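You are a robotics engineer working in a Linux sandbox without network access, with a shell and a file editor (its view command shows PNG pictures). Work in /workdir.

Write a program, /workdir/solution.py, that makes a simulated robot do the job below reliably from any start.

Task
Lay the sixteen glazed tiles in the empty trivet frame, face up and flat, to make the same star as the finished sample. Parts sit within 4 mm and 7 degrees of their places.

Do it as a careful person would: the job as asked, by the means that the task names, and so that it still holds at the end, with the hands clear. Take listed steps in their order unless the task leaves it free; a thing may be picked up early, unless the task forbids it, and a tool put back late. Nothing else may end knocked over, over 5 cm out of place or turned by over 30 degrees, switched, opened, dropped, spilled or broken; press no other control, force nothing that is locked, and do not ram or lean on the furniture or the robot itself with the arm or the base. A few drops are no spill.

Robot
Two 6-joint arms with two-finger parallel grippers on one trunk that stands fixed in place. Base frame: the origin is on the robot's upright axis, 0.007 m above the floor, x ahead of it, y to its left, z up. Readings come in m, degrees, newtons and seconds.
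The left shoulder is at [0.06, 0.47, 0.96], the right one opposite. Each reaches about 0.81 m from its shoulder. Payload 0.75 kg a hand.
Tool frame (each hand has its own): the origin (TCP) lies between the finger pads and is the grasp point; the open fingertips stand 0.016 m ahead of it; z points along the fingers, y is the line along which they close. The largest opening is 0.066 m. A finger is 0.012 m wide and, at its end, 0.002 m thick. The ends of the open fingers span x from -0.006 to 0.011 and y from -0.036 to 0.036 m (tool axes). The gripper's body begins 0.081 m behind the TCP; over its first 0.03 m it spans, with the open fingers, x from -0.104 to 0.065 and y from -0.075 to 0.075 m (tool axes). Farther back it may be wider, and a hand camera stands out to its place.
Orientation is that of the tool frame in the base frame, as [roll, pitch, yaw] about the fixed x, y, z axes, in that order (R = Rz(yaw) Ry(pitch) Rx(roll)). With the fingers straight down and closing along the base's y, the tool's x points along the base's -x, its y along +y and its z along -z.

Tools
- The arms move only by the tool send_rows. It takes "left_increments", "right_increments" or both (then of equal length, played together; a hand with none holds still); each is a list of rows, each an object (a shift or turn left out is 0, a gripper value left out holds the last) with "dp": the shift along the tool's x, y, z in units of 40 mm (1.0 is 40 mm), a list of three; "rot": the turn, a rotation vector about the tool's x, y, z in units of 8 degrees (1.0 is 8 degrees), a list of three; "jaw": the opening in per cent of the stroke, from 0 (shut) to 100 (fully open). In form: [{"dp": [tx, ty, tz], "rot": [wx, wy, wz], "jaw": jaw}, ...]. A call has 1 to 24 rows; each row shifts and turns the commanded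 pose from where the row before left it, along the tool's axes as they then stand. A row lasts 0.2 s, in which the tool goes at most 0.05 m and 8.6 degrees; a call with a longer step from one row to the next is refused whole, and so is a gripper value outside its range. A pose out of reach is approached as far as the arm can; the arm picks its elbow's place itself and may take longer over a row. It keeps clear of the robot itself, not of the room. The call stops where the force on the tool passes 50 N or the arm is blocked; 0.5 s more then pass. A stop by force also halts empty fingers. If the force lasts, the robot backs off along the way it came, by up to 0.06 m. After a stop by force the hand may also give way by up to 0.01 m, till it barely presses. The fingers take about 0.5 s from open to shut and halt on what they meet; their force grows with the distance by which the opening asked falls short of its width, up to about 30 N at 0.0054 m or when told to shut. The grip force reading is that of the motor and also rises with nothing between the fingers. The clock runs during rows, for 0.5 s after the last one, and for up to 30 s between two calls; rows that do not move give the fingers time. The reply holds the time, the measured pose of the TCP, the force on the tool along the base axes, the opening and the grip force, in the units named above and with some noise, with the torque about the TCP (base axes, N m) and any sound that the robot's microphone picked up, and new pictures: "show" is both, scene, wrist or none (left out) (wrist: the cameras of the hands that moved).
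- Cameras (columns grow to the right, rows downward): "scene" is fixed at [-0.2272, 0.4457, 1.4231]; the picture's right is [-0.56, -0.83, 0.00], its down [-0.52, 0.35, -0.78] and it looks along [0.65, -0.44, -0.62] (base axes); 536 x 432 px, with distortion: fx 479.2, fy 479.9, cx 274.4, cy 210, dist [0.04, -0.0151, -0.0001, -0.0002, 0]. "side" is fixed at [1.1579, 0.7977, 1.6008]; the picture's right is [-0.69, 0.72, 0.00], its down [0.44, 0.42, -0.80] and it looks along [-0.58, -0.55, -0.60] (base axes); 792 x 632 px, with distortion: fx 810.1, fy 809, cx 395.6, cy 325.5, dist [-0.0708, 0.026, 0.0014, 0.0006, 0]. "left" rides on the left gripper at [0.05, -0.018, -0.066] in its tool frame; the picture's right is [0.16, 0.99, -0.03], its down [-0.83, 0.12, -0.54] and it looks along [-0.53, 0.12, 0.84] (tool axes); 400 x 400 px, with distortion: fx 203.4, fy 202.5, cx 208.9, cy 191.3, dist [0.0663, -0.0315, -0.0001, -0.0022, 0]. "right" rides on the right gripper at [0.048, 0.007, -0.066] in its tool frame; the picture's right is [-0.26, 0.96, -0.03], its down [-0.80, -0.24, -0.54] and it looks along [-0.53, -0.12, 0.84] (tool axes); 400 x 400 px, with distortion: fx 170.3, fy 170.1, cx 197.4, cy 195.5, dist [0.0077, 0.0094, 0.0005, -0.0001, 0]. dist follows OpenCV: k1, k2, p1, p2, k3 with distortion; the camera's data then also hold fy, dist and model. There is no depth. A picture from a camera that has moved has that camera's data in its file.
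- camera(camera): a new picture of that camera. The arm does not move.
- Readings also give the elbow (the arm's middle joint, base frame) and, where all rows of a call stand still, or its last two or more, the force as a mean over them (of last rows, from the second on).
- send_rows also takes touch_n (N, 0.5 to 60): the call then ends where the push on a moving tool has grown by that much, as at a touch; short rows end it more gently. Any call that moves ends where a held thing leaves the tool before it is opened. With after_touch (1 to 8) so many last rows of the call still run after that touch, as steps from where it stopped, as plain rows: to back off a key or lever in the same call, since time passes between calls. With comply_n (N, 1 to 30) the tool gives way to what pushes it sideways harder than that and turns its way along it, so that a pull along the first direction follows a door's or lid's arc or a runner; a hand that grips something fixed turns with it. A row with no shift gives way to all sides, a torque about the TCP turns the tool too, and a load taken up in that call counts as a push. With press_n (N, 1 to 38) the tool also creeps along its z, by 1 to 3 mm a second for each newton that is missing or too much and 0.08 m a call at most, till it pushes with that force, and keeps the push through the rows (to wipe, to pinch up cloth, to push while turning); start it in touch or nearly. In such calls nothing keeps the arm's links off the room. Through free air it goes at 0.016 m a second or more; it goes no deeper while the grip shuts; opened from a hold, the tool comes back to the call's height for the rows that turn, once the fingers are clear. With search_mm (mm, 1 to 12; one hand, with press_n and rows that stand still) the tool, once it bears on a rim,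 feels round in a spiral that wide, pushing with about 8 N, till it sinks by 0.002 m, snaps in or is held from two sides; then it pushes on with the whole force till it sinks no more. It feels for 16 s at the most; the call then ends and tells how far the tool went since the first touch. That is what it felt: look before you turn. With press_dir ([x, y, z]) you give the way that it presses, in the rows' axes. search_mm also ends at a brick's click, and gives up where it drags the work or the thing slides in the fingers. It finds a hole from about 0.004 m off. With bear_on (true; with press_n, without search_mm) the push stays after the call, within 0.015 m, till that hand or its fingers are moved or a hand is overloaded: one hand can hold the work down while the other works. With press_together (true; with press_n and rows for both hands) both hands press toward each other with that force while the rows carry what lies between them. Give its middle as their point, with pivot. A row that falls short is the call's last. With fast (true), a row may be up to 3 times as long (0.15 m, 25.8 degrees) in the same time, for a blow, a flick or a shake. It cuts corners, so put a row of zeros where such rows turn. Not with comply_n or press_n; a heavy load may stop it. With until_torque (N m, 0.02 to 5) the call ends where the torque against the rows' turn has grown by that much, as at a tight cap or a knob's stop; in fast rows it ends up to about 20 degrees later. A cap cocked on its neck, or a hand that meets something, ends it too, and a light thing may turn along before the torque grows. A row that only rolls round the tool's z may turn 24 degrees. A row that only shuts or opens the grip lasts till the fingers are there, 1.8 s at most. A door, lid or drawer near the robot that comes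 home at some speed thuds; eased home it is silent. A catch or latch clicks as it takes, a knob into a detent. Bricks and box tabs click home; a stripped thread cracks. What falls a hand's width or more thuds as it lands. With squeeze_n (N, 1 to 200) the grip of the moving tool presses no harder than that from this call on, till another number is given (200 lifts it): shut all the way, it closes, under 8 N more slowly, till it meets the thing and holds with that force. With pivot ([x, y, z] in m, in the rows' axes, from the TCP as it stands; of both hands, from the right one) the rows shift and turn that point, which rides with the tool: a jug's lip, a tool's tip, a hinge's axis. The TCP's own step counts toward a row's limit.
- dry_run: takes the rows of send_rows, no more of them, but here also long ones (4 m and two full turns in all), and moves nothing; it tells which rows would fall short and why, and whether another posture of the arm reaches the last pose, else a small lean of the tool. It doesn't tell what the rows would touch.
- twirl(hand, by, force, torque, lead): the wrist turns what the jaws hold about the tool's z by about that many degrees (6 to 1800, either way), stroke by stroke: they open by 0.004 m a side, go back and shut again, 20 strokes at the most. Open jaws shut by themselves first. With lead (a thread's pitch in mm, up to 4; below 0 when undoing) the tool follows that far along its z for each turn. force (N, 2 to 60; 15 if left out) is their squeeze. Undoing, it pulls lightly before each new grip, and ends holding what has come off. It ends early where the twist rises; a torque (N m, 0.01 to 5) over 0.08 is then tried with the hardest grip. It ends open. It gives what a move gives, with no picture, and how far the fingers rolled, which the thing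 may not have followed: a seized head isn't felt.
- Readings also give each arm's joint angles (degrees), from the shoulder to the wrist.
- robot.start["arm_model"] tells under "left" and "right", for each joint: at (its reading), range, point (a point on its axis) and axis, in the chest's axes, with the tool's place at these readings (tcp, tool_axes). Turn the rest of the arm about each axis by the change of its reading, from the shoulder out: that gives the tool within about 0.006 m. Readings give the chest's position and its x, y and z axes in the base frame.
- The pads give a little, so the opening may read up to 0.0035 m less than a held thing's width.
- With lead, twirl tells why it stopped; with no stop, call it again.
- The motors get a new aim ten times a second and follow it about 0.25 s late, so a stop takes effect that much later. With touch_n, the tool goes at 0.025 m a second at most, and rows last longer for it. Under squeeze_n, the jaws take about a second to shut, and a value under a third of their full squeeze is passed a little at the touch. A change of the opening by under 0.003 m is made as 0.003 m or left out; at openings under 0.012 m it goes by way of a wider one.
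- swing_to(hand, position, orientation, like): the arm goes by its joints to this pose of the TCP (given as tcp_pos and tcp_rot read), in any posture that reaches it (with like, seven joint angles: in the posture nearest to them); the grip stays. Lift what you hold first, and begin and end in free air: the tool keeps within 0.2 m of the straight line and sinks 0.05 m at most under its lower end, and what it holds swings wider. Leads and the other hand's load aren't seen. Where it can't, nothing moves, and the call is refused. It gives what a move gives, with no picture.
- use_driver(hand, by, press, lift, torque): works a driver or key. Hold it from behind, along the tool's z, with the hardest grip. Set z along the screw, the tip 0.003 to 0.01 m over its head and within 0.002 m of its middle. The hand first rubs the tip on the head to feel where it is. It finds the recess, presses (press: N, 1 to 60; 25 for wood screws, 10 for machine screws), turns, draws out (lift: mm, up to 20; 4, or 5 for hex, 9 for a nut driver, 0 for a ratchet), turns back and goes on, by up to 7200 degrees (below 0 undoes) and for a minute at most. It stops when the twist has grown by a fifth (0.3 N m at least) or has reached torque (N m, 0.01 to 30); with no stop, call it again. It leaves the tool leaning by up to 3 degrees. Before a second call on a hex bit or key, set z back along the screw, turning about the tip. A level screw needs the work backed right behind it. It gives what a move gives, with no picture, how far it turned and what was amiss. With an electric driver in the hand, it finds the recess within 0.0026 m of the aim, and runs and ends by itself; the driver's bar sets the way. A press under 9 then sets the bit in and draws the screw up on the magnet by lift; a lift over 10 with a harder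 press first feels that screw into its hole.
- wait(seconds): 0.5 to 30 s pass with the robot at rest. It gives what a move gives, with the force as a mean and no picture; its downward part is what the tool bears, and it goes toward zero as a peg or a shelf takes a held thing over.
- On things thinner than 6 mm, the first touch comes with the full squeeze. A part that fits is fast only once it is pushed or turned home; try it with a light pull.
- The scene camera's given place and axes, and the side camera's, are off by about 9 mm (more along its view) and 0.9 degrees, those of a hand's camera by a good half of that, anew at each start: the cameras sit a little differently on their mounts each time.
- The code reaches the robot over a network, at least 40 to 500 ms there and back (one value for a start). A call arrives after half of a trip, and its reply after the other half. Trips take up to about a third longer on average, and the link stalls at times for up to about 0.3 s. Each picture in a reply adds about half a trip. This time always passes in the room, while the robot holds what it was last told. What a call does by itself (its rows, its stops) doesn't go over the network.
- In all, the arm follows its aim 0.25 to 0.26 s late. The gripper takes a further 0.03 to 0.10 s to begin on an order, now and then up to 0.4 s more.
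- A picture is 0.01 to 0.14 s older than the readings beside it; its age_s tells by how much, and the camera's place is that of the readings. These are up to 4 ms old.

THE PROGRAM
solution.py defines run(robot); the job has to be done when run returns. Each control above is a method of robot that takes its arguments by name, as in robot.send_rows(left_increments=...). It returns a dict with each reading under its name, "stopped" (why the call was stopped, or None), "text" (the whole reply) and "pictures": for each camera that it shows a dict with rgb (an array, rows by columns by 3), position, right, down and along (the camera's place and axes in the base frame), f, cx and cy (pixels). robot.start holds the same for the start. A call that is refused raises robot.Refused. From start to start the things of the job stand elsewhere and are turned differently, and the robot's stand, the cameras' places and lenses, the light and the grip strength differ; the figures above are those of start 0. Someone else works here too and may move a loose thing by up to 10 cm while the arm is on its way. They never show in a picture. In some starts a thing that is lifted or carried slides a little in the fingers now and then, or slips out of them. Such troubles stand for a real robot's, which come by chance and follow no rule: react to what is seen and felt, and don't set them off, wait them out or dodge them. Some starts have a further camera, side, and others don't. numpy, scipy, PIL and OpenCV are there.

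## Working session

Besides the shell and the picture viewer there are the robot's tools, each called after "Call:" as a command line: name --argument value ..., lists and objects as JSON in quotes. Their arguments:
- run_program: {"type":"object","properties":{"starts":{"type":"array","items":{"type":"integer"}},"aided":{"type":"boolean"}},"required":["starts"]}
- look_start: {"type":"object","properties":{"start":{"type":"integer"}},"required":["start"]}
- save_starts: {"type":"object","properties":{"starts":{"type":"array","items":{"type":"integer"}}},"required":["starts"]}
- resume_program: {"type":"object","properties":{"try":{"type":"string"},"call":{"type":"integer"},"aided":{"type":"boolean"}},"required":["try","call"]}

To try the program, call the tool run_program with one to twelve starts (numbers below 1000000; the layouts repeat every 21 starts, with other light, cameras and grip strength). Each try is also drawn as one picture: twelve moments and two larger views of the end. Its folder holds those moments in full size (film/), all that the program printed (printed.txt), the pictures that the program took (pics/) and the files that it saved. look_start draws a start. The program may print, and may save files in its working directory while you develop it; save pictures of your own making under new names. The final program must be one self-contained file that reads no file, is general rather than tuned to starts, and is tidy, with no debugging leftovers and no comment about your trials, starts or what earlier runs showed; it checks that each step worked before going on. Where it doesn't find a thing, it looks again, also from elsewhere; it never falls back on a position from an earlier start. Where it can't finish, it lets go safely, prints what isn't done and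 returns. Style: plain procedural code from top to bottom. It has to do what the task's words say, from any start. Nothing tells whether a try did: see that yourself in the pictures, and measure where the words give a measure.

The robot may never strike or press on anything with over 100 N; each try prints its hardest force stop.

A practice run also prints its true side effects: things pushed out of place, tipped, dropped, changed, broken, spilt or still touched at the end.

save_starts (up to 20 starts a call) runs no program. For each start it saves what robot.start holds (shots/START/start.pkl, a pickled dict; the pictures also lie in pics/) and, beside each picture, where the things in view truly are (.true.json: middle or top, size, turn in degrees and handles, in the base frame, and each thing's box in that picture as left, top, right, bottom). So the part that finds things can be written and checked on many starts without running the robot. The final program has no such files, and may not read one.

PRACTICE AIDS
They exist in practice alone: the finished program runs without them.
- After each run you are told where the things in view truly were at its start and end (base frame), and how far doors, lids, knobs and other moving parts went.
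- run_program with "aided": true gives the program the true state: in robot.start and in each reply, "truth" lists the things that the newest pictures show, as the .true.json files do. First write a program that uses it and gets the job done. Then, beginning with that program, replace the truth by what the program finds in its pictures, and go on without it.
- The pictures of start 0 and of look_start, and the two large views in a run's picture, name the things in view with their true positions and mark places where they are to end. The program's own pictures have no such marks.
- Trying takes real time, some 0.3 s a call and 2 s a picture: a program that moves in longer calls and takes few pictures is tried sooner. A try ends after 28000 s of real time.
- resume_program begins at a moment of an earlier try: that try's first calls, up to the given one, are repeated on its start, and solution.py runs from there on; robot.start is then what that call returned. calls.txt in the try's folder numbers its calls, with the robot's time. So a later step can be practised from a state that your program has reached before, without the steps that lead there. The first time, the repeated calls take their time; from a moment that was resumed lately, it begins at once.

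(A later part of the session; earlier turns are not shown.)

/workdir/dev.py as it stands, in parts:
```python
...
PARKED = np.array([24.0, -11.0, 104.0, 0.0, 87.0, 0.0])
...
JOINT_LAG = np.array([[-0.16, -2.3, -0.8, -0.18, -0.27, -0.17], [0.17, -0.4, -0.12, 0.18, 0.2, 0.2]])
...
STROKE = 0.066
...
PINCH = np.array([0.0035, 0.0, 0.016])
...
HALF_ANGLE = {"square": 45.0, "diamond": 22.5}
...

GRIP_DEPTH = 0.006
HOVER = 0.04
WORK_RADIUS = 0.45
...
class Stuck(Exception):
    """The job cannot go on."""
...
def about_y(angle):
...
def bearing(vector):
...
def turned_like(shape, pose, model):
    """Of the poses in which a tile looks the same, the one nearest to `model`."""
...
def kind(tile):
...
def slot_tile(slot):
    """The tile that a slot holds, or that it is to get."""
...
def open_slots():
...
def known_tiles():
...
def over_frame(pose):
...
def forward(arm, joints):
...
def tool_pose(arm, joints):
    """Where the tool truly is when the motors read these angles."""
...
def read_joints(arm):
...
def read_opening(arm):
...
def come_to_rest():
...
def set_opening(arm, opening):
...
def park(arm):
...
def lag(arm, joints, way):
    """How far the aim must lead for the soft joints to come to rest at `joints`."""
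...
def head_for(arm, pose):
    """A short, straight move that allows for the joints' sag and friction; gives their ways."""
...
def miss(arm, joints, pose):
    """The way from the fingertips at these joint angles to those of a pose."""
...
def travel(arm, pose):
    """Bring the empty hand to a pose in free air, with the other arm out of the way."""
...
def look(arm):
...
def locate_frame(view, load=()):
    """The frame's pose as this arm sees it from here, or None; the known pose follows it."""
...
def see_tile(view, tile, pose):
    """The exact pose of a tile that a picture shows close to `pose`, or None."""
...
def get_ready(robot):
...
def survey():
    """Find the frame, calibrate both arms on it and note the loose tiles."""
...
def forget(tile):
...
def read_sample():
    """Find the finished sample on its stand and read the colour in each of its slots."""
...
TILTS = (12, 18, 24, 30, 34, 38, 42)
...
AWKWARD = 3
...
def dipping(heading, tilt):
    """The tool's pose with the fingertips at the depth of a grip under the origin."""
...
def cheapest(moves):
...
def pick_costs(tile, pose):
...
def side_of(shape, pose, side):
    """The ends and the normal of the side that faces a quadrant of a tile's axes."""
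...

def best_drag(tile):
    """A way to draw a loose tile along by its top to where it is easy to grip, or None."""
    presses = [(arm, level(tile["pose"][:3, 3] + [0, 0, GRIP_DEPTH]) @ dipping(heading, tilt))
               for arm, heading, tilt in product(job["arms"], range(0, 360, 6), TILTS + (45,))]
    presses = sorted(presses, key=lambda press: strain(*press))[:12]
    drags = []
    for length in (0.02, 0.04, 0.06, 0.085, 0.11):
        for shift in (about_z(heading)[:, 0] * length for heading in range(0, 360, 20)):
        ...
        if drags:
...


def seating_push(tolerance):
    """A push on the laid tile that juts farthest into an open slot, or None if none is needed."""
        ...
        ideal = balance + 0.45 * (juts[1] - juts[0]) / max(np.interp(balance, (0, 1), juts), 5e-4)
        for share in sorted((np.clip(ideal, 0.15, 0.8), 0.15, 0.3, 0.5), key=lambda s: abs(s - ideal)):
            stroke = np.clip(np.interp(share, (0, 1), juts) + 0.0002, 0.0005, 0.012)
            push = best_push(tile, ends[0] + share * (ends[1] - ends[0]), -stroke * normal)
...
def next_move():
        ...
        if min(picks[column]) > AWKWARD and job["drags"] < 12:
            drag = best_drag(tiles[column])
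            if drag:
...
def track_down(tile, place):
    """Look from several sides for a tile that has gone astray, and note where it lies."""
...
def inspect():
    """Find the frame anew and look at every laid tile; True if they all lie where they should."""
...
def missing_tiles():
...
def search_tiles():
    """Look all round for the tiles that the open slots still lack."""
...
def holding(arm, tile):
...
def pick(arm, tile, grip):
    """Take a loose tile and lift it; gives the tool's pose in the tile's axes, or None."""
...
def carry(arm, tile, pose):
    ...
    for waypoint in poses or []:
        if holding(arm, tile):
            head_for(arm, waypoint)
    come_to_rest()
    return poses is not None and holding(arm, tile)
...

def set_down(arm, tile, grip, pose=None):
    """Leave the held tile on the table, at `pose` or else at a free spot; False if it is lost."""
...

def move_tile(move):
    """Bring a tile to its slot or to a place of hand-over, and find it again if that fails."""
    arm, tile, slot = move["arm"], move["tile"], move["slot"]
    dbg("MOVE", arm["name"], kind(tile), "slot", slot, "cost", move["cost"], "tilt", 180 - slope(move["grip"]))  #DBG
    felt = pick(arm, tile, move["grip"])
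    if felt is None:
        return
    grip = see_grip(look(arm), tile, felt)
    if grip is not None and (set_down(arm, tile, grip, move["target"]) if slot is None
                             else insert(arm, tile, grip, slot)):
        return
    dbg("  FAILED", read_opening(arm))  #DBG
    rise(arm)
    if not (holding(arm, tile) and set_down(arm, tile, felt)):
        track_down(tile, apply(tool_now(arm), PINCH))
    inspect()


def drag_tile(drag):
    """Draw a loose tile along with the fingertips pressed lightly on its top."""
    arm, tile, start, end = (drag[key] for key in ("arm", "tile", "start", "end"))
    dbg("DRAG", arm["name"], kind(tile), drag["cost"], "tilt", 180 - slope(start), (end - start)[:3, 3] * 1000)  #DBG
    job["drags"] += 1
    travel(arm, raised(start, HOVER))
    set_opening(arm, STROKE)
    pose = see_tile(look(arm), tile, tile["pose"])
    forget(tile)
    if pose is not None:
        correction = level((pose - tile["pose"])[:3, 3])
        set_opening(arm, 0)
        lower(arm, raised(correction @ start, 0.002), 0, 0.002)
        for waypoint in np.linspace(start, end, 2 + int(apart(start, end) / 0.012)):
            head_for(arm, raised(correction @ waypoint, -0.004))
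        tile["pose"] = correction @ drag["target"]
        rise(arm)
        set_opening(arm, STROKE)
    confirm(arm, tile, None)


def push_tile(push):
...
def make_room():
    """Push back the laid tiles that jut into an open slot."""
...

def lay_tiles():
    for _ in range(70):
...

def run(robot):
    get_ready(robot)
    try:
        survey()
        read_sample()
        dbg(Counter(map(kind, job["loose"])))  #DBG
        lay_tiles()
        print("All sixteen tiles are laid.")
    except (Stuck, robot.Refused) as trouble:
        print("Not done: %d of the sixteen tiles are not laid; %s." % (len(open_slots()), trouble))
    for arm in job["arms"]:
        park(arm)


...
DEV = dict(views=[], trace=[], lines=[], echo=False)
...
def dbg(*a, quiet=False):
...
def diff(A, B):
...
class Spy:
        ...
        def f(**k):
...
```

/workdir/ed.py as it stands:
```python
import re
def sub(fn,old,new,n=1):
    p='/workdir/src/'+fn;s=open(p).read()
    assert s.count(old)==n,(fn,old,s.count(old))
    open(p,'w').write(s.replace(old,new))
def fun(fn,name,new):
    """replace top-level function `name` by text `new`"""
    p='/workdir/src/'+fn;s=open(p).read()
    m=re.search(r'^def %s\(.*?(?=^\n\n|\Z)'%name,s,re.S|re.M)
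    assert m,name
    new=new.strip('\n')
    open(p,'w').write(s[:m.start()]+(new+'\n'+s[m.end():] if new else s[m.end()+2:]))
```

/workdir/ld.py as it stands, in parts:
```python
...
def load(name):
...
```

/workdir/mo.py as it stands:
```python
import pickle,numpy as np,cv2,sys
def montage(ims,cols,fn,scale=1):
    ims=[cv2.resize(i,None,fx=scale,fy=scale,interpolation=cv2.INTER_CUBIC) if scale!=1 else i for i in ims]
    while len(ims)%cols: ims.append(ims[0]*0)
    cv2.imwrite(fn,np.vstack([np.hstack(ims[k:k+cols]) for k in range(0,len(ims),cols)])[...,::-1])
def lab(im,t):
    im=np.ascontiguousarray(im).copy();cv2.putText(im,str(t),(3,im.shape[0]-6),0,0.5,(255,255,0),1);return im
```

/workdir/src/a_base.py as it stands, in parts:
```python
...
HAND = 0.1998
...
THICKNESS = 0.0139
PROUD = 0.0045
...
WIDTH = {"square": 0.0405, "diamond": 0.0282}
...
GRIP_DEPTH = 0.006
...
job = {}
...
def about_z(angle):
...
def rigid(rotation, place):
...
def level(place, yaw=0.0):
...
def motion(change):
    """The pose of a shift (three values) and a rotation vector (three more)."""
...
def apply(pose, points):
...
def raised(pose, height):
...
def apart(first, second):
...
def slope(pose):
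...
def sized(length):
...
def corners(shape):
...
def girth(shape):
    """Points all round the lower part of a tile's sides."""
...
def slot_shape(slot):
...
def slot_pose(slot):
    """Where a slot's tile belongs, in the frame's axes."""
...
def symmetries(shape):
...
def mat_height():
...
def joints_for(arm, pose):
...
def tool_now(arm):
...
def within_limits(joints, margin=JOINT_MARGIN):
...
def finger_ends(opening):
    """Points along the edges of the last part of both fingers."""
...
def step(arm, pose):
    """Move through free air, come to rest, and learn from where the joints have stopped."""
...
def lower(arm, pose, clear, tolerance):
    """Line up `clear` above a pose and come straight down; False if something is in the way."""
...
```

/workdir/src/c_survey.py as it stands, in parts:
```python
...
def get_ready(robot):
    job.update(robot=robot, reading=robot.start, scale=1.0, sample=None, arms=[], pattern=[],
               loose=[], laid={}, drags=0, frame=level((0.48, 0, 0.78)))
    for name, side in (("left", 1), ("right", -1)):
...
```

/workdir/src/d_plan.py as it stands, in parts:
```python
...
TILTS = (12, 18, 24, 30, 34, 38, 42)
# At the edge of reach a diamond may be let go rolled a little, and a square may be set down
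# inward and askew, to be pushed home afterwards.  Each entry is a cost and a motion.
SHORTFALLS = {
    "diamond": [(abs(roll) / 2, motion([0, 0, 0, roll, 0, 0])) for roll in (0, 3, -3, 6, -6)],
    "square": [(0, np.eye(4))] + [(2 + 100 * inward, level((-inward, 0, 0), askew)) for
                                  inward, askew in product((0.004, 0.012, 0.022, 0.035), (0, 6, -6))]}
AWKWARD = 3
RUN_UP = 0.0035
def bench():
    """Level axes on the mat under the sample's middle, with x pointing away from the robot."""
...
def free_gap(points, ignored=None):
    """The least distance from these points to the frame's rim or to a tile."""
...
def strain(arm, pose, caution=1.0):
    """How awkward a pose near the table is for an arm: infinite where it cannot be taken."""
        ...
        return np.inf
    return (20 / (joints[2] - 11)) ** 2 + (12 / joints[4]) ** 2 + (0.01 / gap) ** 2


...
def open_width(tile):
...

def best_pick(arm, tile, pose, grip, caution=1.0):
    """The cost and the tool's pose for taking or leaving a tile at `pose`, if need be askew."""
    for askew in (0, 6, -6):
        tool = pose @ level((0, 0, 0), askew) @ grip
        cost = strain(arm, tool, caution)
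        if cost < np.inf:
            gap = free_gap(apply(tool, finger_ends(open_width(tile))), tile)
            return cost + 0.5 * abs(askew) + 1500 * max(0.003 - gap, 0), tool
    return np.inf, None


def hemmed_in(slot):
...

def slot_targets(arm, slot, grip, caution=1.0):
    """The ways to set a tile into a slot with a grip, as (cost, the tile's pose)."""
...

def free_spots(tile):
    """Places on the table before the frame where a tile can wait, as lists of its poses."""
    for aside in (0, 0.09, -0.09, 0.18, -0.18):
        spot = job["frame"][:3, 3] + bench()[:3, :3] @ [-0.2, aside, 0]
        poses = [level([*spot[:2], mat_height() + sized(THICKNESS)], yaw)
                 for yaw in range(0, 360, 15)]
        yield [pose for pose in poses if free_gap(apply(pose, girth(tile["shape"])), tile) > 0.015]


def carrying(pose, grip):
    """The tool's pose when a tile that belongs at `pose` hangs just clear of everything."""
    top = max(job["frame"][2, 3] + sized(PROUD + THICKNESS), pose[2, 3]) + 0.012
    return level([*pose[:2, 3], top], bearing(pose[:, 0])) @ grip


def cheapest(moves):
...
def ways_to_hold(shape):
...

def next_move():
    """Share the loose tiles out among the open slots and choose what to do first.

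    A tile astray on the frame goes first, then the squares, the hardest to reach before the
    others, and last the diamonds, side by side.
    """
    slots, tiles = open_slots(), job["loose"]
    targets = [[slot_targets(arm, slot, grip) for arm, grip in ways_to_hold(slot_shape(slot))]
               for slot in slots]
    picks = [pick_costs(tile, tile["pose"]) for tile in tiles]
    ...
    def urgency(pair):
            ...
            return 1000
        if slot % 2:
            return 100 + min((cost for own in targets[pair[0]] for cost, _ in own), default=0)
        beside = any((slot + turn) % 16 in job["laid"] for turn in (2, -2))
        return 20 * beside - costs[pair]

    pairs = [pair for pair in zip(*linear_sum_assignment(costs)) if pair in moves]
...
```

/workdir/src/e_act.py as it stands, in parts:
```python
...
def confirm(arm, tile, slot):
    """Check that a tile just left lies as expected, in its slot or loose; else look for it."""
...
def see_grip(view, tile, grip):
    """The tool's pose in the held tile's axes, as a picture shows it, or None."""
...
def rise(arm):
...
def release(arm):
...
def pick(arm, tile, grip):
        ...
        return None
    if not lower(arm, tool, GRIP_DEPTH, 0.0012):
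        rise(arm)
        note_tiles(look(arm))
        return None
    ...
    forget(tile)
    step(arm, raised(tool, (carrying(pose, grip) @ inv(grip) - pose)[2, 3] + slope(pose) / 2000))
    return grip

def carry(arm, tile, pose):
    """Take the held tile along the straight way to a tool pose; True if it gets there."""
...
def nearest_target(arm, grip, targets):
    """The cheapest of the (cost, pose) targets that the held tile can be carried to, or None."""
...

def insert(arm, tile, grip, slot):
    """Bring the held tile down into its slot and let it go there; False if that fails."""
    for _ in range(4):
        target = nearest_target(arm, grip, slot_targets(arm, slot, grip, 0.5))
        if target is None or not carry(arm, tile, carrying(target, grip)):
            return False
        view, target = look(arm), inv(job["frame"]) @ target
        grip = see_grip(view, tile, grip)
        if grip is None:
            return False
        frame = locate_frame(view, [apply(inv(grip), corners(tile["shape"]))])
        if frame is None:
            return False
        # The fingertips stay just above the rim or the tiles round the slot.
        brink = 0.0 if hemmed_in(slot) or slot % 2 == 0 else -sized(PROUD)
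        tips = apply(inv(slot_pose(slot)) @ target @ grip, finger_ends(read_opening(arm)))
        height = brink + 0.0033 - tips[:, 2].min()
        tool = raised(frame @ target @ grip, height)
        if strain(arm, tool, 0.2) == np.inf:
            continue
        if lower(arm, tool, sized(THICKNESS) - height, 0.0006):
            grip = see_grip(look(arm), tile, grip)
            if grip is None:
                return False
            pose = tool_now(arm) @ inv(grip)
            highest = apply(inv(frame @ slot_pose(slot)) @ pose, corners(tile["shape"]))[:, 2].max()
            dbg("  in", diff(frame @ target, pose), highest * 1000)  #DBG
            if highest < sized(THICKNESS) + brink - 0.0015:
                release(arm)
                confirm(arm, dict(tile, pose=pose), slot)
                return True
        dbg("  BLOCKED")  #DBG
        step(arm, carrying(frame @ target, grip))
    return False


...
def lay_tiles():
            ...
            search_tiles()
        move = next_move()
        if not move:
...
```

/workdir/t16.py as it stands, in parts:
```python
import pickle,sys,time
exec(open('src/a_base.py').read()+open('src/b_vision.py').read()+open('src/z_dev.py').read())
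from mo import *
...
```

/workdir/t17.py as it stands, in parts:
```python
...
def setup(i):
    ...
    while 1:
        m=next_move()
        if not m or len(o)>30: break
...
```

```bash
cd /workdir && cat > e.py <<'E'
from ed import *
fun('a_base.py','route','''
def route(arm, start, end, margin=-2.0):
    """Poses along the straight way between two poses, or None if the arm cannot follow it."""
    turn = Rotation.from_matrix(end[:3, :3] @ start[:3, :3].T).as_rotvec()
    shift = end[:3, 3] - start[:3, 3]
    fewest = 1 + int(max(norm(shift) / 0.08, norm(turn) / 0.4))
    for count in (fewest, 2 * fewest, 4 * fewest):
        poses = [rigid(cv2.Rodrigues(share * turn)[0] @ start[:3, :3], start[:3, 3] + share * shift)
                 for share in np.linspace(0, 1, count + 1)]
        joints = np.array([joints_for(arm, pose) for pose in poses])
        if not within_limits(joints[1:], margin):
            break
        if np.abs(np.diff(joints, axis=0)).max() < 40:
            return poses[1:]
    return None
''')
sub('d_plan.py','''# At the edge of reach a diamond may be let go rolled a little, and a square may be set down
# inward and askew, to be pushed home afterwards.  Each entry is a cost and a motion.
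SHORTFALLS = {
    "diamond": [(abs(roll) / 2, motion([0, 0, 0, roll, 0, 0])) for roll in (0, 3, -3, 6, -6)],
    "square": [(0, np.eye(4))] + [(2 + 100 * inward, level((-inward, 0, 0), askew)) for
                                  inward, askew in product((0.004, 0.012, 0.022, 0.035), (0, 6, -6))]}
''','''# At the edge of reach a tile may be let go leaning a little, and a square may be set down
# inward and askew, to be pushed home afterwards.  Each entry is a cost and a motion.
LEANS = [(0, np.eye(4))] + [
    (lean / 2, raised(motion([0, 0, 0, *lean * about_z(axis)[0]]), -0.008) @ level((0, 0, 0.008)))
    for lean, axis in product((2, 4, 6, 8), range(0, 360, 45))]
SHORTFALLS = [(2.2 + 100 * inward, level((-inward, 0, 0), askew))
              for inward, askew in product((0.004, 0.012, 0.022, 0.035), (0, 6, -6))]
# Places where a tile can wait, ahead of the frame's middle and to its left.
SPOTS = [(-0.2, 0), (-0.2, 0.09), (-0.2, -0.09), (-0.2, 0.18), (-0.2, -0.18),
         *product((-0.1, 0, 0.1), (0.19, -0.19, 0.27, -0.27))]
''')
fun('d_plan.py','best_pick','''
def best_pick(arm, tile, pose, grip, caution=1.0):
    """The cost and the tool's pose for taking or leaving a tile at `pose`, if need be askew."""
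    for askew in (0, 6, -6):
        tool = pose @ level((0, 0, 0), askew) @ grip
        cost = strain(arm, tool, caution)
        if cost < np.inf:
            gap = free_gap(apply(tool, finger_ends(open_width(tile))), tile)
            return cost + 0.5 * abs(askew) + 1500 * max(0.003 - gap, 0), tool
    return np.inf, None
''')
sub('d_plan.py','''    return (20 / (joints[2] - 11)) ** 2 + (12 / joints[4]) ** 2 + (0.01 / gap) ** 2
''','''    setbacks = sum(apart(pose, old) < 0.008 and norm(pose - old) < 0.3 for old in job["setbacks"])
    return (20 / (joints[2] - 11)) ** 2 + (12 / joints[4]) ** 2 + (0.01 / gap) ** 2 + setbacks
''')
fun('d_plan.py','slot_targets','''
def brink(slot):
    """The height of the rim or of the tiles round a slot, over that of a laid tile."""
    return -sized(PROUD) if slot % 2 and not hemmed_in(slot) else 0.0


def slot_targets(arm, slot, grip, caution=1.0):
    """The ways to let a tile go in a slot, as (cost, its pose), with the fingertips clear."""
    shape, targets = slot_shape(slot), []
    options = [option for option in LEANS if option[0] * caution < 2.2]
    if brink(slot) < 0:
        options = sorted(options + SHORTFALLS, key=lambda option: option[0])
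    home, tips = job["frame"] @ slot_pose(slot), apply(grip, finger_ends(sized(WIDTH[shape])))
    for symmetry in symmetries(shape):
        if norm(apply(home @ symmetry @ grip, np.array([0, 0, -HAND])) - arm["shoulder"]) > 0.65:
            continue
        for extra, change in options:
            pose = home @ change @ symmetry
            pose = raised(pose, home[2, 3] + brink(slot) + 0.0033 - apply(pose, tips)[:, 2].min())
            cost = extra + strain(arm, pose @ grip, caution)
            if cost < np.inf:
                targets.append((cost, pose))
                break
    return targets
''')
fun('d_plan.py','free_spots','''
def free_spots(tile):
    """For each place where a tile can wait, the poses in which it has room there."""
    for ahead, aside in SPOTS:
        spot = job["frame"][:3, 3] + bench()[:3, :3] @ [ahead, aside, 0]
        poses = [level([*spot[:2], mat_height() + sized(THICKNESS)], yaw)
                 for yaw in range(0, 360, 15)]
        yield [pose for pose in poses if free_gap(apply(pose, girth(tile["shape"])), tile) > 0.015]
''')
fun('d_plan.py','carrying','''
def carrying(pose, grip):
    """The tool's pose when a tile that belongs at `pose` hangs just clear of everything."""
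    top = max(job["frame"][2, 3] + sized(PROUD + THICKNESS), pose[2, 3]) + 0.012
    return raised(pose, top + slope(pose) / 2000 - pose[2, 3]) @ grip
''')
sub('d_plan.py','def next_move():','def next_move(caution):')
sub('d_plan.py','''    targets = [[slot_targets(arm, slot, grip) for arm, grip in ways_to_hold(slot_shape(slot))]
               for slot in slots]''','''    targets = [[slot_targets(arm, slot, grip, caution)
                for arm, grip in ways_to_hold(slot_shape(slot))] for slot in slots]''')
sub('d_plan.py','''        if slot % 2:
            return 100 + min((cost for own in targets[pair[0]] for cost, _ in own), default=0)
        beside = any((slot + turn) % 16 in job["laid"] for turn in (2, -2))
        return 20 * beside - costs[pair]
''','''        hardship = min((cost for own in targets[pair[0]] for cost, _ in own), default=0)
        beside = any((slot + turn) % 16 in job["laid"] for turn in (2, -2))
        return hardship + (100 if slot % 2 else 20 * beside)
''')
sub('d_plan.py','''    A tile astray on the frame goes first, then the squares, the hardest to reach before the
    others, and last the diamonds, side by side.''','''    A tile astray on the frame goes first, then the squares, then the diamonds side by side;
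    slots that are hard to reach are filled while there is still room round them.''')
sub('c_survey.py','loose=[], laid={}, drags=0,','loose=[], laid={}, setbacks=[], drags=0,')
sub('e_act.py','move = next_move()','move = next_move(1.0) or next_move(0.6)')
sub('e_act.py','''    if not lower(arm, tool, GRIP_DEPTH, 0.0012):
        rise(arm)''','''    if not lower(arm, tool, GRIP_DEPTH, 0.0012):
        job["setbacks"] += [tool, tool]
        rise(arm)''')
sub('e_act.py','''    step(arm, raised(tool, (carrying(pose, grip) @ inv(grip) - pose)[2, 3] + slope(pose) / 2000))
''','''    step(arm, carrying(pose, inv(pose) @ tool))
''')
fun('e_act.py','insert','''
def insert(arm, tile, grip, slot):
    """Bring the held tile down into its slot and let it go there; False if that fails."""
    for _ in range(4):
        rough = nearest_target(arm, grip, slot_targets(arm, slot, grip, 0.45))
        if rough is None or not carry(arm, tile, carrying(rough, grip)):
            return False
        view = look(arm)
        grip = see_grip(view, tile, grip)
        if grip is None:
            return False
        frame = locate_frame(view, [apply(inv(grip), corners(tile["shape"]))])
        target = nearest_target(arm, grip, slot_targets(arm, slot, grip, 0.3))
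        if frame is None or target is None:
            return False
        if norm(target - rough) > 0.3:
            continue
        home, target = frame @ slot_pose(slot), frame @ inv(job["frame"]) @ target
        if lower(arm, target @ grip, sized(THICKNESS) - (target - home)[2, 3], 0.0006):
            grip = see_grip(look(arm), tile, grip)
            if grip is None:
                return False
            pose = tool_now(arm) @ inv(grip)
            heights = [apply(inv(home) @ one, corners(tile["shape"]))[:, 2] for one in (pose, target)]
            dbg("  in", diff(home, pose), "lean %.0f" % slope(inv(home) @ target), heights[0].max() * 1000)  #DBG
            if np.all(heights[0] < np.maximum(sized(THICKNESS) + brink(slot) - 0.0015,
                                              heights[1] + 0.002)):
                release(arm)
                confirm(arm, dict(tile, pose=pose), slot)
                return True
        dbg("  BLOCKED")  #DBG
        job["setbacks"].append(target @ grip)
        step(arm, carrying(target, grip))
    return False
''')
E
python3 e.py && ./mk.sh && sed -i 's/m=next_move()/m=next_move(1.) or next_move(.6)/; s/drags=0,/drags=0,setbacks=[],/; s/x=.(%.0f).%(j\*1000) if j>.001 else ../x=("(%.0f)"%(j*1000) if j>.0015 else "")+("(L%.0f)"%slope(m["target"]) if slope(m["target"])>1 else "")/' t17.py && (OMP_NUM_THREADS=1 python3 t17.py 0 1 2 3 4 5 6 7 8 9 10 > o1.txt & OMP_NUM_THREADS=1 python3 t17.py 11 12 13 14 15 16 17 18 19 20 > o2.txt; wait; cat o1.txt o2.txt)
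```

```text
1553 solution.py
0 0 r3/8.4(35) r*/0.9 14s
1 0 r4/2.7 13s
2 0 l*/1.4P 15s
3 0  14s
4 0 r3/5.0(12) r*/1.1 l*/0.4P r6/3.2(L4) 16s
5 0 l*/1.5P l*/1.4 l*/1.3P l*/2.7 l8/2.3 19s
6 0 l2/2.8 13s
7 0  14s
8 0 r*/1.7P r*/1.6 r*/1.3 r*/1.0P r*/4.2 r*/0.9 21s
9 0 l*/1.6P 14s
10 0  13s
11 0 l5/0.5! r*/1.1P r13/0.9! l*/4.0 r4/2.7 15s
12 0 l5/3.1 l*/2.2P r1/0.5! l9/0.7! l*/2.2 l*/2.7 16s
13 0 l5/2.2(L2) l*/2.0P l*/4.4 16s
14 0 l1/4.6(12) 12s
15 0 l3/2.5(L2) r*/1.7 r11/2.5(L4) r14/2.3(L2) r10/4.4(L4) r*/1.7P r*/1.5 16s
16 0 l15/3.5(4) l5/0.7! l7/0.4! 13s
17 0  13s
18 0 l*/0.9P l11/3.2(L4) l*/2.0 17s
19 0 l*/1.8P 15s
20 0 r5/3.7(4) 14s
```

```bash
cd /workdir && cat > t32.py <<'E'
from t17 import *
setup(11)
for s in range(1,16,2): job['laid'][s]=slot_pose(s)
for s in range(1,16,2):
  for side in (1,-1):
    job['laid'][s]=level(side_of('square',slot_pose(s),(-1,side))[1]*.002)@slot_pose(s)
    p=seating_push(.0018)
    if p: print(s,side,p['arm']['name'],round(p['cost'],2),'tilt %.0f'%(180-slope(p['start'])),'turn %.0f'%((bearing(p['start'][:,2])-bearing((p['end']-p['start'])[:,3])+180)%360-180),'gap %.1f'%(1000*free_gap(apply(p['start'],finger_ends(0)))))
    else: print(s,side,None,bearing(-side_of('square',slot_tile(s)['pose'],(-1,side))[1]))
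    job['laid'][s]=slot_pose(s)
E
OMP_NUM_THREADS=1 python3 t32.py
```

```text
1 1 left 0.62 tilt 34 turn 45 gap 1.8
1 -1 left 0.87 tilt 34 turn -75 gap 2.5
3 1 None -28.499999999999996
3 -1 left 0.75 tilt 34 turn -75 gap 2.5
5 1 left 0.28 tilt 30 turn -90 gap 1.5
5 -1 None 106.49999999999999
7 1 left 0.23 tilt 18 turn -90 gap 2.3
7 -1 left 1.45 tilt 12 turn 135 gap 1.2
9 1 left 0.42 tilt 30 turn -90 gap 1.5
9 -1 left 0.23 tilt 24 turn 90 gap 1.7
11 1 right 0.3 tilt 24 turn -90 gap 1.7
11 -1 left 0.25 tilt 24 turn 90 gap 1.7
13 1 None -163.49999999999997
13 -1 right 0.3 tilt 30 turn 90 gap 1.5
15 1 left 0.79 tilt 34 turn 60 gap 3.0
15 -1 right 0.33 tilt 30 turn 90 gap 1.5
```

```bash
cd /workdir && cat > t33.py <<'E'
from ld import *
L=load('017_start11')
for i in (32,33):
    v=L['views'][i];print(i,v['tag'],apply(tool_pose(v['arm'],v['joints']),PINCH)*1000,[t['pose'][:3,3]*1000 for t in v['state']['loose'] if t['colour']=='yellow'])
E
OMP_NUM_THREADS=1 python3 t33.py; python3 ld.py 017_start11 '32,33,63,64' 4
```

```text
32 drag_tile [ 603.68 -123.36  809.04] [array([616.54, 282.99, 768.01]), array([ 604.41, -124.14,  767.98])]
33 confirm [ 611.77 -161.32  810.66] [array([616.54, 282.99, 768.01])]
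```

View /workdir/v/z.png

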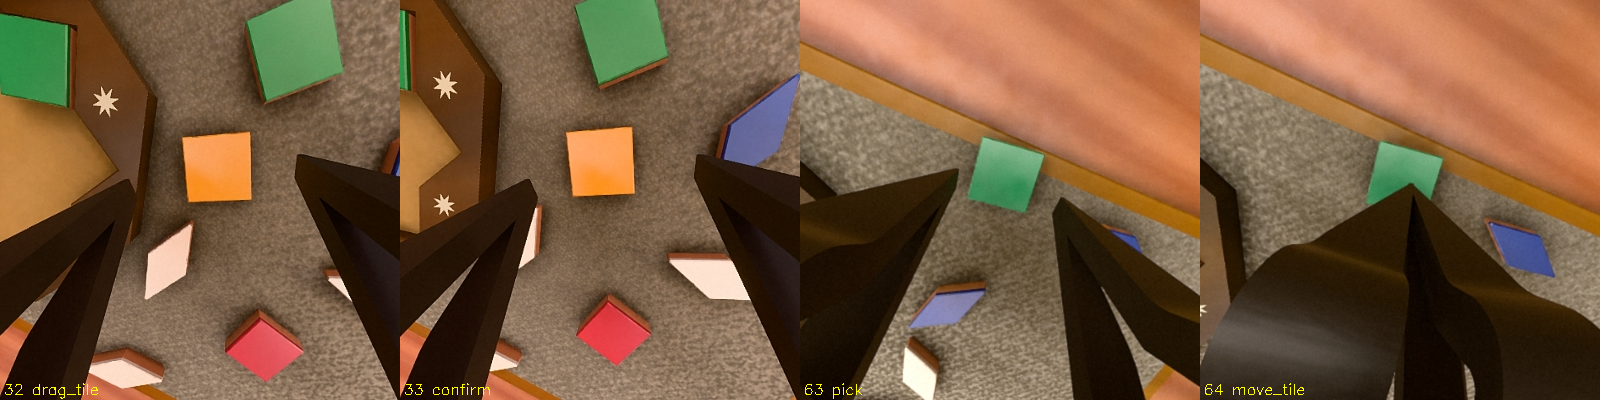

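```bash
cd /workdir && cat > e.py <<'E'
from ed import *
fun('d_plan.py','best_drag','''
def best_drag(tile, shifts):
    """The cheapest way to draw a tile along by its top, by one of the (cost, shift) pairs."""
    presses = [(arm, level(tile["pose"][:3, 3] + [0, 0, GRIP_DEPTH]) @ dipping(heading, tilt))
               for arm, heading, tilt in product(job["arms"], range(0, 360, 6), TILTS + (45,))]
    presses = sorted(presses, key=lambda press: strain(*press))[:12]
    drags = []
    for (arm, start), (cost, shift) in product(presses, shifts):
        end = level(shift) @ start
        cost += strain(arm, start) + strain(arm, end)
        if cost < np.inf and route(arm, start, end, 1.0):
            drags.append({"cost": cost, "arm": arm, "start": start, "end": end, "tile": tile,
                          "slot": None, "target": level(shift) @ tile["pose"]})
    return cheapest(drags)


def freeing_drag(tile):
    """A way to draw a loose tile to where it is easy to grip, or None."""
    for length in (0.02, 0.04, 0.06, 0.085, 0.11):
        shifts = []
        for shift in (about_z(heading)[:, 0] * length for heading in range(0, 360, 20)):
            poses = [level(share * shift) @ tile["pose"] for share in (0.25, 0.5, 0.75, 1)]
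            if min(free_gap(apply(pose, girth(tile["shape"])), tile) for pose in poses) > -0.001:
                shifts.append((min(pick_costs(tile, poses[-1])), shift))
        drag = best_drag(tile, [option for option in shifts if option[0] < AWKWARD / 2])
        if drag:
            return drag
    return None


def straying(slot):
    """How far a laid tile is off its place, as a share of what the job allows."""
    error = inv(slot_pose(slot)) @ job["laid"][slot]
    return max(norm(error[:2, 3]) / ALLOWED_SHIFT, abs(bearing(error[:, 0])) / ALLOWED_TURN)
''')
sub('a_base.py','GRIP_DEPTH = 0.006\n','ALLOWED_SHIFT = 0.004\nALLOWED_TURN = 7.0\nGRIP_DEPTH = 0.006\n')
sub('d_plan.py','drag = best_drag(tiles[column])','drag = freeing_drag(tiles[column])')
sub('d_plan.py','''        for share in sorted((np.clip(ideal, 0.15, 0.8), 0.15, 0.3, 0.5), key=lambda s: abs(s - ideal)):
''','''        shares = np.array([np.clip(ideal, 0.15, 0.8), 0.15, 0.3, 0.5, 0.62, 0.75])
        for share in shares[np.abs(shares - ideal).argsort()]:
''')
fun('e_act.py','set_down','''
def set_down(arm, tile, grip, pose):
    """Leave the held tile at `pose` if that suits, or at a free spot; False if it is lost."""
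    spots = [] if over_frame(pose) else [(0, level(pose[:3, 3], bearing(pose[:, 0])))]
    spots += [(3 + rank / 10, spot) for rank, poses in enumerate(free_spots(tile)) for spot in poses]
    for _, lean in LEANS:
        tools = [(rank, *best_pick(arm, tile, spot @ lean, grip, 0.2)) for rank, spot in spots]
        pose = nearest_target(arm, grip, [(rank + min(cost, 20), tool @ inv(grip))
                                          for rank, cost, tool in tools if tool is not None])
        if pose is not None:
            break
    else:
        raise Stuck("there is no free place to leave a tile")
    if not carry(arm, tile, carrying(pose, grip)):
        return False
    lower(arm, raised(pose @ grip, -0.004), 0.006, 0.003)
    tile = dict(tile, pose=raised(pose, -miss(arm, read_joints(arm), pose @ grip)[2]), off_mat=True)
    dbg("  set down", (tile["pose"] - pose)[2, 3] * 1000, (pose - job["frame"])[:2, 3])  #DBG
    release(arm)
    confirm(arm, tile, None)
    return True
''')
sub('e_act.py','set_down(arm, tile, felt)):','set_down(arm, tile, felt, tile["pose"])):')
sub('e_act.py','''    rise(arm)
    if not (holding''','''    if holding(arm, tile):
        job["setbacks"].append(tile["pose"] @ felt)
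    if not (holding''')
fun('e_act.py','move_tile','''
def move_tile(move):
    """Bring a tile to its slot or to a place of hand-over, and find it again if that fails."""
    arm, tile, slot = move["arm"], move["tile"], move["slot"]
    dbg("MOVE", arm["name"], kind(tile), "slot", slot, "cost", move["cost"], "tilt", 180 - slope(move["grip"]))  #DBG
    felt = pick(arm, tile, move["grip"])
    if felt is None:
        return
    grip = see_grip(look(arm), tile, felt)
    if grip is not None and (set_down(arm, tile, grip, move["target"]) if slot is None
                             else insert(arm, tile, grip, slot)):
        return
    dbg("  FAILED", read_opening(arm))  #DBG
    if holding(arm, tile) and set_down(arm, tile, felt if grip is None else grip, tile["pose"]):
        job["setbacks"].append(tile["pose"] @ felt)
    else:
        rise(arm)
        track_down(tile, apply(tool_now(arm), PINCH))
    inspect()
''')
fun('e_act.py','drag_tile','''
def drag_tile(drag):
    """Draw a tile along with the fingertips pressed lightly on its top."""
    arm, tile, slot, start, end = (drag[key] for key in ("arm", "tile", "slot", "start", "end"))
    dbg("DRAG", arm["name"], kind(tile), drag["cost"], "tilt", 180 - slope(start), (end - start)[:3, 3] * 1000)  #DBG
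    job["drags"] += 1
    travel(arm, raised(start, HOVER))
    set_opening(arm, STROKE)
    pose = see_tile(look(arm), tile, tile["pose"])
    forget(tile)
    if pose is not None:
        correction = level((pose - tile["pose"])[:3, 3])
        set_opening(arm, 0)
        lower(arm, raised(correction @ start, 0.002), 0, 0.002)
        for waypoint in np.linspace(start, end, 2 + int(apart(start, end) / 0.012)):
            head_for(arm, raised(correction @ waypoint, -0.005))
        tile["pose"] = correction @ drag["target"]
        rise(arm)
        set_opening(arm, STROKE)
    confirm(arm, tile, slot)
''')
fun('e_act.py','lay_tiles','''
def take_a_turn():
    """Do the next thing that the job needs; True once the star is finished and checked."""
    if not open_slots() and inspect():
        slot = max(job["laid"], key=straying)
        dbg("worst", slot, straying(slot))  #DBG
        if straying(slot) < 0.75 + 0.04 * min(job["drags"], 6):
            return True
        shift = (job["frame"] @ (slot_pose(slot) - job["laid"][slot]))[:3, 3]
        drag = best_drag(slot_tile(slot), [(0, shift)])
        if not drag or job["drags"] > 20:
            raise Stuck("a tile stays too far off its place")
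        drag_tile(dict(drag, slot=slot))
        return False
    if missing_tiles():
        search_tiles()
    move = next_move(1.0) or next_move(0.6)
    if move and "grip" in move:
        move_tile(move)
    elif move:
        drag_tile(move)
    elif open_slots():
        raise Stuck("the remaining tiles cannot be found or reached")
    make_room()
    return False


def stand_back():
    """Set down whatever a hand still holds, and take both hands away from the work."""
    for arm in job["arms"]:
        try:
            come_to_rest()
            tool = tool_now(arm)
            height = apply(tool, PINCH)[2] - mat_height()
            if job["reading"][arm["name"] + "_gripper_force"] > 10 and read_opening(arm) > 0.008:
                lower(arm, raised(tool, 0.01 - height), height - 0.01, 0.003)
                release(arm)
            elif height < HOVER:
                rise(arm)
            park(arm)
        except job["robot"].Refused as refusal:
            print("The %s arm could not be taken back: %s" % (arm["name"], refusal))


def lay_tiles():
    for _ in range(70):
        try:
            if take_a_turn():
                return
        except job["robot"].Refused:
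            dbg("REFUSED", traceback.format_exc()[-600:])  #DBG
            stand_back()
    raise Stuck("too many moves have failed")
''')
fun('e_act.py','run','''
def run(robot):
    try:
        get_ready(robot)
        survey()
        read_sample()
        dbg(Counter(map(kind, job["loose"])))  #DBG
        lay_tiles()
        print("All sixteen tiles are laid.")
    except (Stuck, robot.Refused) as trouble:
        print("Not done, with %d of the sixteen tiles laid: %s." % (len(job["laid"]), trouble))
    stand_back()
''')
E
python3 e.py && ./mk.sh && cat > mock.py <<'E'
"""logic test: perfect arm, vision replaced by truth+noise"""
from t17 import *
import dev
W={}
rng=None
def noise(t,r): return motion(rng.normal(size=6)*np.r_[t,r])
class R:
    class Refused(Exception): pass
    def reading(s):
        o={'stopped':None}
        for a in job['arms']:
            p=forward(a,W[a['name']]['q']);n=a['name']
            o[n+'_tcp_pos']=p[:3,3];o[n+'_tcp_rot']=Rotation.from_matrix(p[:3,:3]).as_euler('xyz',degrees=True);o[n+'_gripper_width']=W[n]['w'];o[n+'_gripper_force']=30*(W[n]['held'] is not None)
        return o
    def swing_to(s,hand,position,orientation,like):
        a=[a for a in job['arms'] if a['name']==hand][0];w=W[hand];aim=np.delete(like,2)
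        ta=dict(a,lag=JOINT_LAG);w['q']=np.clip(w['q'],aim-lag(ta,aim,1),aim-lag(ta,aim,-1))+rng.normal(size=6)*.03
        if w['held'] is not None:
            if rng.random()<W['slide']: w['g']=motion(rng.normal(size=6)*[.0015,.0015,.0005,0,0,0])@w['g']@level(PINCH)@rigid(about_y(rng.normal()*3),(0,0,0))@level(-PINCH)
            w['held']['pose']=tool_pose(a,w['q'])@inv(w['g'])
        W['calls']+=1
        return s.reading()
    def wait(s,seconds): return s.reading()
    def send_rows(s,**k):
        (n,rows),=k.items();n=n.split('_')[0];a=[a for a in job['arms'] if a['name']==n][0];w=W[n];o=rows[0]['jaw']*STROKE/100
        T=tool_pose(a,w['q']);tip=apply(T,PINCH)
        if o==0:
            for t in W['tiles']:
                if norm(t['pose'][:3,3]-tip)<.012:
                    w['held']=t;w['g']=noise([.0004,.0004,.0003],[1,1,.4])@inv(t['pose'])@T;o=sized(WIDTH[t['shape']])-.0012
                    h=bearing(w['g'][:,2]);A=HALF_ANGLE[t['shape']];d=min(((x-h+180)%360-180 for x in (A,-A,180+A,180-A)),key=abs);w['g']=level((0,0,0),d)@w['g']
        elif w['held'] is not None:
            t=w['held'];w['held']=None;t['pose']=level([*t['pose'][:2,3],job['frame'][2,3]+sized(PROUD) if over_frame(t['pose']) else mat_height()+sized(THICKNESS)],bearing(t['pose'][:,0]))
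        w['w']=o
        return s.reading()
def true(tile,pose,r=.008):
    c=[t for t in W['tiles'] if kind(t)==kind(tile) and apart(t['pose'],pose)<r];return c[0] if c else None
def m_see_tile(view,tile,pose):
    t=true(tile,pose)
    if t and not over_frame(pose) and rng.random()<W['moved']:
        for _ in range(50):
            P=level(about_z(rng.random()*360)[:,0]*rng.uniform(.03,.1))@t['pose']@level((0,0,0),rng.uniform(-40,40))
            keepl=job['loose'];job['loose']=[x for x in W['tiles'] if x is not t];ok=free_gap(apply(P,girth(t['shape'])))>.003 and not over_frame(P);job['loose']=keepl
            x,y,_=apply(inv(bench()),P[:3,3])
            if ok and (x<-.13 or abs(y)>.17): t['pose']=P;dbg('SOMEONE',P[:2,3]);return None
    return None if t is None else turned_like(t['shape'],t['pose'],pose)@noise([.0003,.0003,.0001],[.05,.05,.3])
def m_stray(views,tile):
    c=[t for t in W['tiles'] if kind(t)==kind(tile) and all(apart(t['pose'],k['pose'])>.008 for k in known_tiles())];return c[0]['pose'] if c else None
def m_act(f):
    def g(m):
        t=true(m['tile'],m['tile']['pose']);old=dev.rise;tg=m['target']
        def r(a):
            if t: t['pose']=tg
            old(a)
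        dev.rise=r
        try: f(m)
        finally: dev.rise=old
    return g
dev.look=lambda arm:dict(arm=arm,joints=read_joints(arm))
dev.see_tile=m_see_tile;dev.find_stray=m_stray;dev.note_tiles=lambda v:None
dev.see_grip=lambda v,t,g:inv(turned_like(t['shape'],inv(W[v['arm']['name']]['g']),inv(g))@noise([.0002]*3,[.5,.5,.3])) if W[v['arm']['name']]['held'] else None
def m_loc(v,load=()):
    job['frame']=W['frame']@noise([.0003,.0003,0],[0,0,.05]);return job['frame']
dev.locate_frame=m_loc;dev.find_frame=lambda v:W['frame']
dev.push_tile=m_act(dev.push_tile);dev.drag_tile=m_act(dev.drag_tile)
for i in eval('np.r_[%s]'%sys.argv[1]):
    setup(i);rng=np.random.default_rng(i);DEV['lines']=[]
    W.update(calls=0,frame=job['frame'],slide=.01*(i%2),moved=.06)
    for a in job['arms']:
        W[a['name']]=dict(q=PARKED.copy(),w=STROKE,held=None);a.update(aim=PARKED,lag=JOINT_LAG.copy(),mount=rigid(about_y(-32)@about_z(90),(.049,0,-.066)))
    for _ in range(999):
        P=level([*(job['frame'][:3,3]+bench()[:3,:3]@[rng.uniform(-.12,.1),rng.choice([-1,1])*rng.uniform(.16,.28),0])[:2],job['loose'][0]['pose'][2,3]],rng.random()*360)
        if free_gap(apply(P,girth('diamond')))>.012: break
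    job['loose'].append(dict(shape='diamond',colour='white',pose=P))
    W['tiles']=copy.deepcopy(job['loose']);job['robot']=R();job['reading']=job['robot'].reading();t0=time.time()
    try: lay_tiles();res='ok'
    except Stuck as e: res='STUCK %s %s'%(e,[t['pose'][:2,3] for t in job['loose']])
    stand_back()
    T='\n'.join(DEV['lines']);open('v/mock%d.txt'%i,'w').write(T)
    print(i,i%21,res,W['calls'],' '.join('%s=%d'%(k,T.count(k)) for k in ('MOVE','FAILED','BLOCKED','PUSH','DRAG','SOMEONE') if k in T),'%.0fs'%(time.time()-t0),flush=True)
E
export OMP_NUM_THREADS=1; (python3 mock.py 21:31 > o1.txt 2>&1 & python3 mock.py 31:42 > o2.txt 2>&1; wait; cat o1.txt o2.txt)
```

```text
1610 solution.py
Traceback (most recent call last):
  File "/workdir/mock.py", line 76, in <module>
    try: lay_tiles();res='ok'
         ~~~~~~~~~^^
  File "/workdir/dev.py", line 1553, in lay_tiles
    if take_a_turn():
       ~~~~~~~~~~~^^
  File "/workdir/dev.py", line 1524, in take_a_turn
    move_tile(move)
    ~~~~~~~~~^^^^^^
  File "/workdir/dev.py", line 1443, in move_tile
    felt = pick(arm, tile, move["grip"])
  File "/workdir/dev.py", line 1347, in pick
    dbg("  tile", diff(tile["pose"], pose), job["support"], job["swell"], job["rms"])  #DBG
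                                            ~~~^^^^^^^^^^^
KeyError: 'support'
Traceback (most recent call last):
  File "/workdir/mock.py", line 76, in <module>
    try: lay_tiles();res='ok'
         ~~~~~~~~~^^
  File "/workdir/dev.py", line 1553, in lay_tiles
    if take_a_turn():
       ~~~~~~~~~~~^^
  File "/workdir/dev.py", line 1524, in take_a_turn
    move_tile(move)
    ~~~~~~~~~^^^^^^
  File "/workdir/dev.py", line 1443, in move_tile
    felt = pick(arm, tile, move["grip"])
  File "/workdir/dev.py", line 1347, in pick
    dbg("  tile", diff(tile["pose"], pose), job["support"], job["swell"], job["rms"])  #DBG
                                            ~~~^^^^^^^^^^^
KeyError: 'support'
```

```bash
cd /workdir && sed -i 's/^    setup(i);rng/    job.update(support=0,swell=0,rms=0);setup(i);rng/' mock.py; export OMP_NUM_THREADS=1; (timeout 550 python3 mock.py 21:31 > o1.txt 2>&1 & timeout 550 python3 mock.py 31:42 > o2.txt 2>&1; wait; cat o1.txt o2.txt)
```

```text
21 0 ok 492 MOVE=17 PUSH=8 SOMEONE=1 15s
22 1 ok 539 MOVE=19 PUSH=8 SOMEONE=3 18s
23 2 ok 466 MOVE=16 PUSH=5 DRAG=1 SOMEONE=1 15s
24 3 ok 516 MOVE=20 PUSH=6 SOMEONE=4 19s
25 4 ok 536 MOVE=19 FAILED=2 BLOCKED=1 PUSH=4 DRAG=1 SOMEONE=2 16s
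26 5 STUCK the remaining tiles cannot be found or reached [array([0.72, 0.1 ])] 530 MOVE=17 PUSH=4 DRAG=4 SOMEONE=2 25s
27 6 ok 466 MOVE=18 PUSH=5 DRAG=1 SOMEONE=2 16s
28 7 ok 426 MOVE=17 PUSH=3 SOMEONE=1 14s
29 8 ok 588 MOVE=21 PUSH=5 DRAG=2 SOMEONE=2 23s
30 9 ok 393 MOVE=16 PUSH=1 DRAG=1 13s
31 10 ok 449 MOVE=17 PUSH=5 SOMEONE=1 13s
32 11 ok 479 MOVE=20 PUSH=4 DRAG=1 SOMEONE=3 19s
33 12 ok 512 MOVE=18 PUSH=5 DRAG=2 17s
34 13 ok 530 MOVE=17 PUSH=5 DRAG=1 17s
35 14 ok 543 MOVE=19 PUSH=7 SOMEONE=3 15s
36 15 ok 545 MOVE=18 PUSH=6 DRAG=2 19s
37 16 ok 509 MOVE=18 FAILED=1 PUSH=6 SOMEONE=1 16s
38 17 ok 413 MOVE=16 PUSH=3 13s
39 18 ok 625 MOVE=22 PUSH=6 DRAG=1 SOMEONE=5 22s
40 19 ok 489 MOVE=18 PUSH=4 DRAG=1 SOMEONE=2 17s
41 20 ok 456 MOVE=19 PUSH=2 DRAG=1 SOMEONE=3 16s
```

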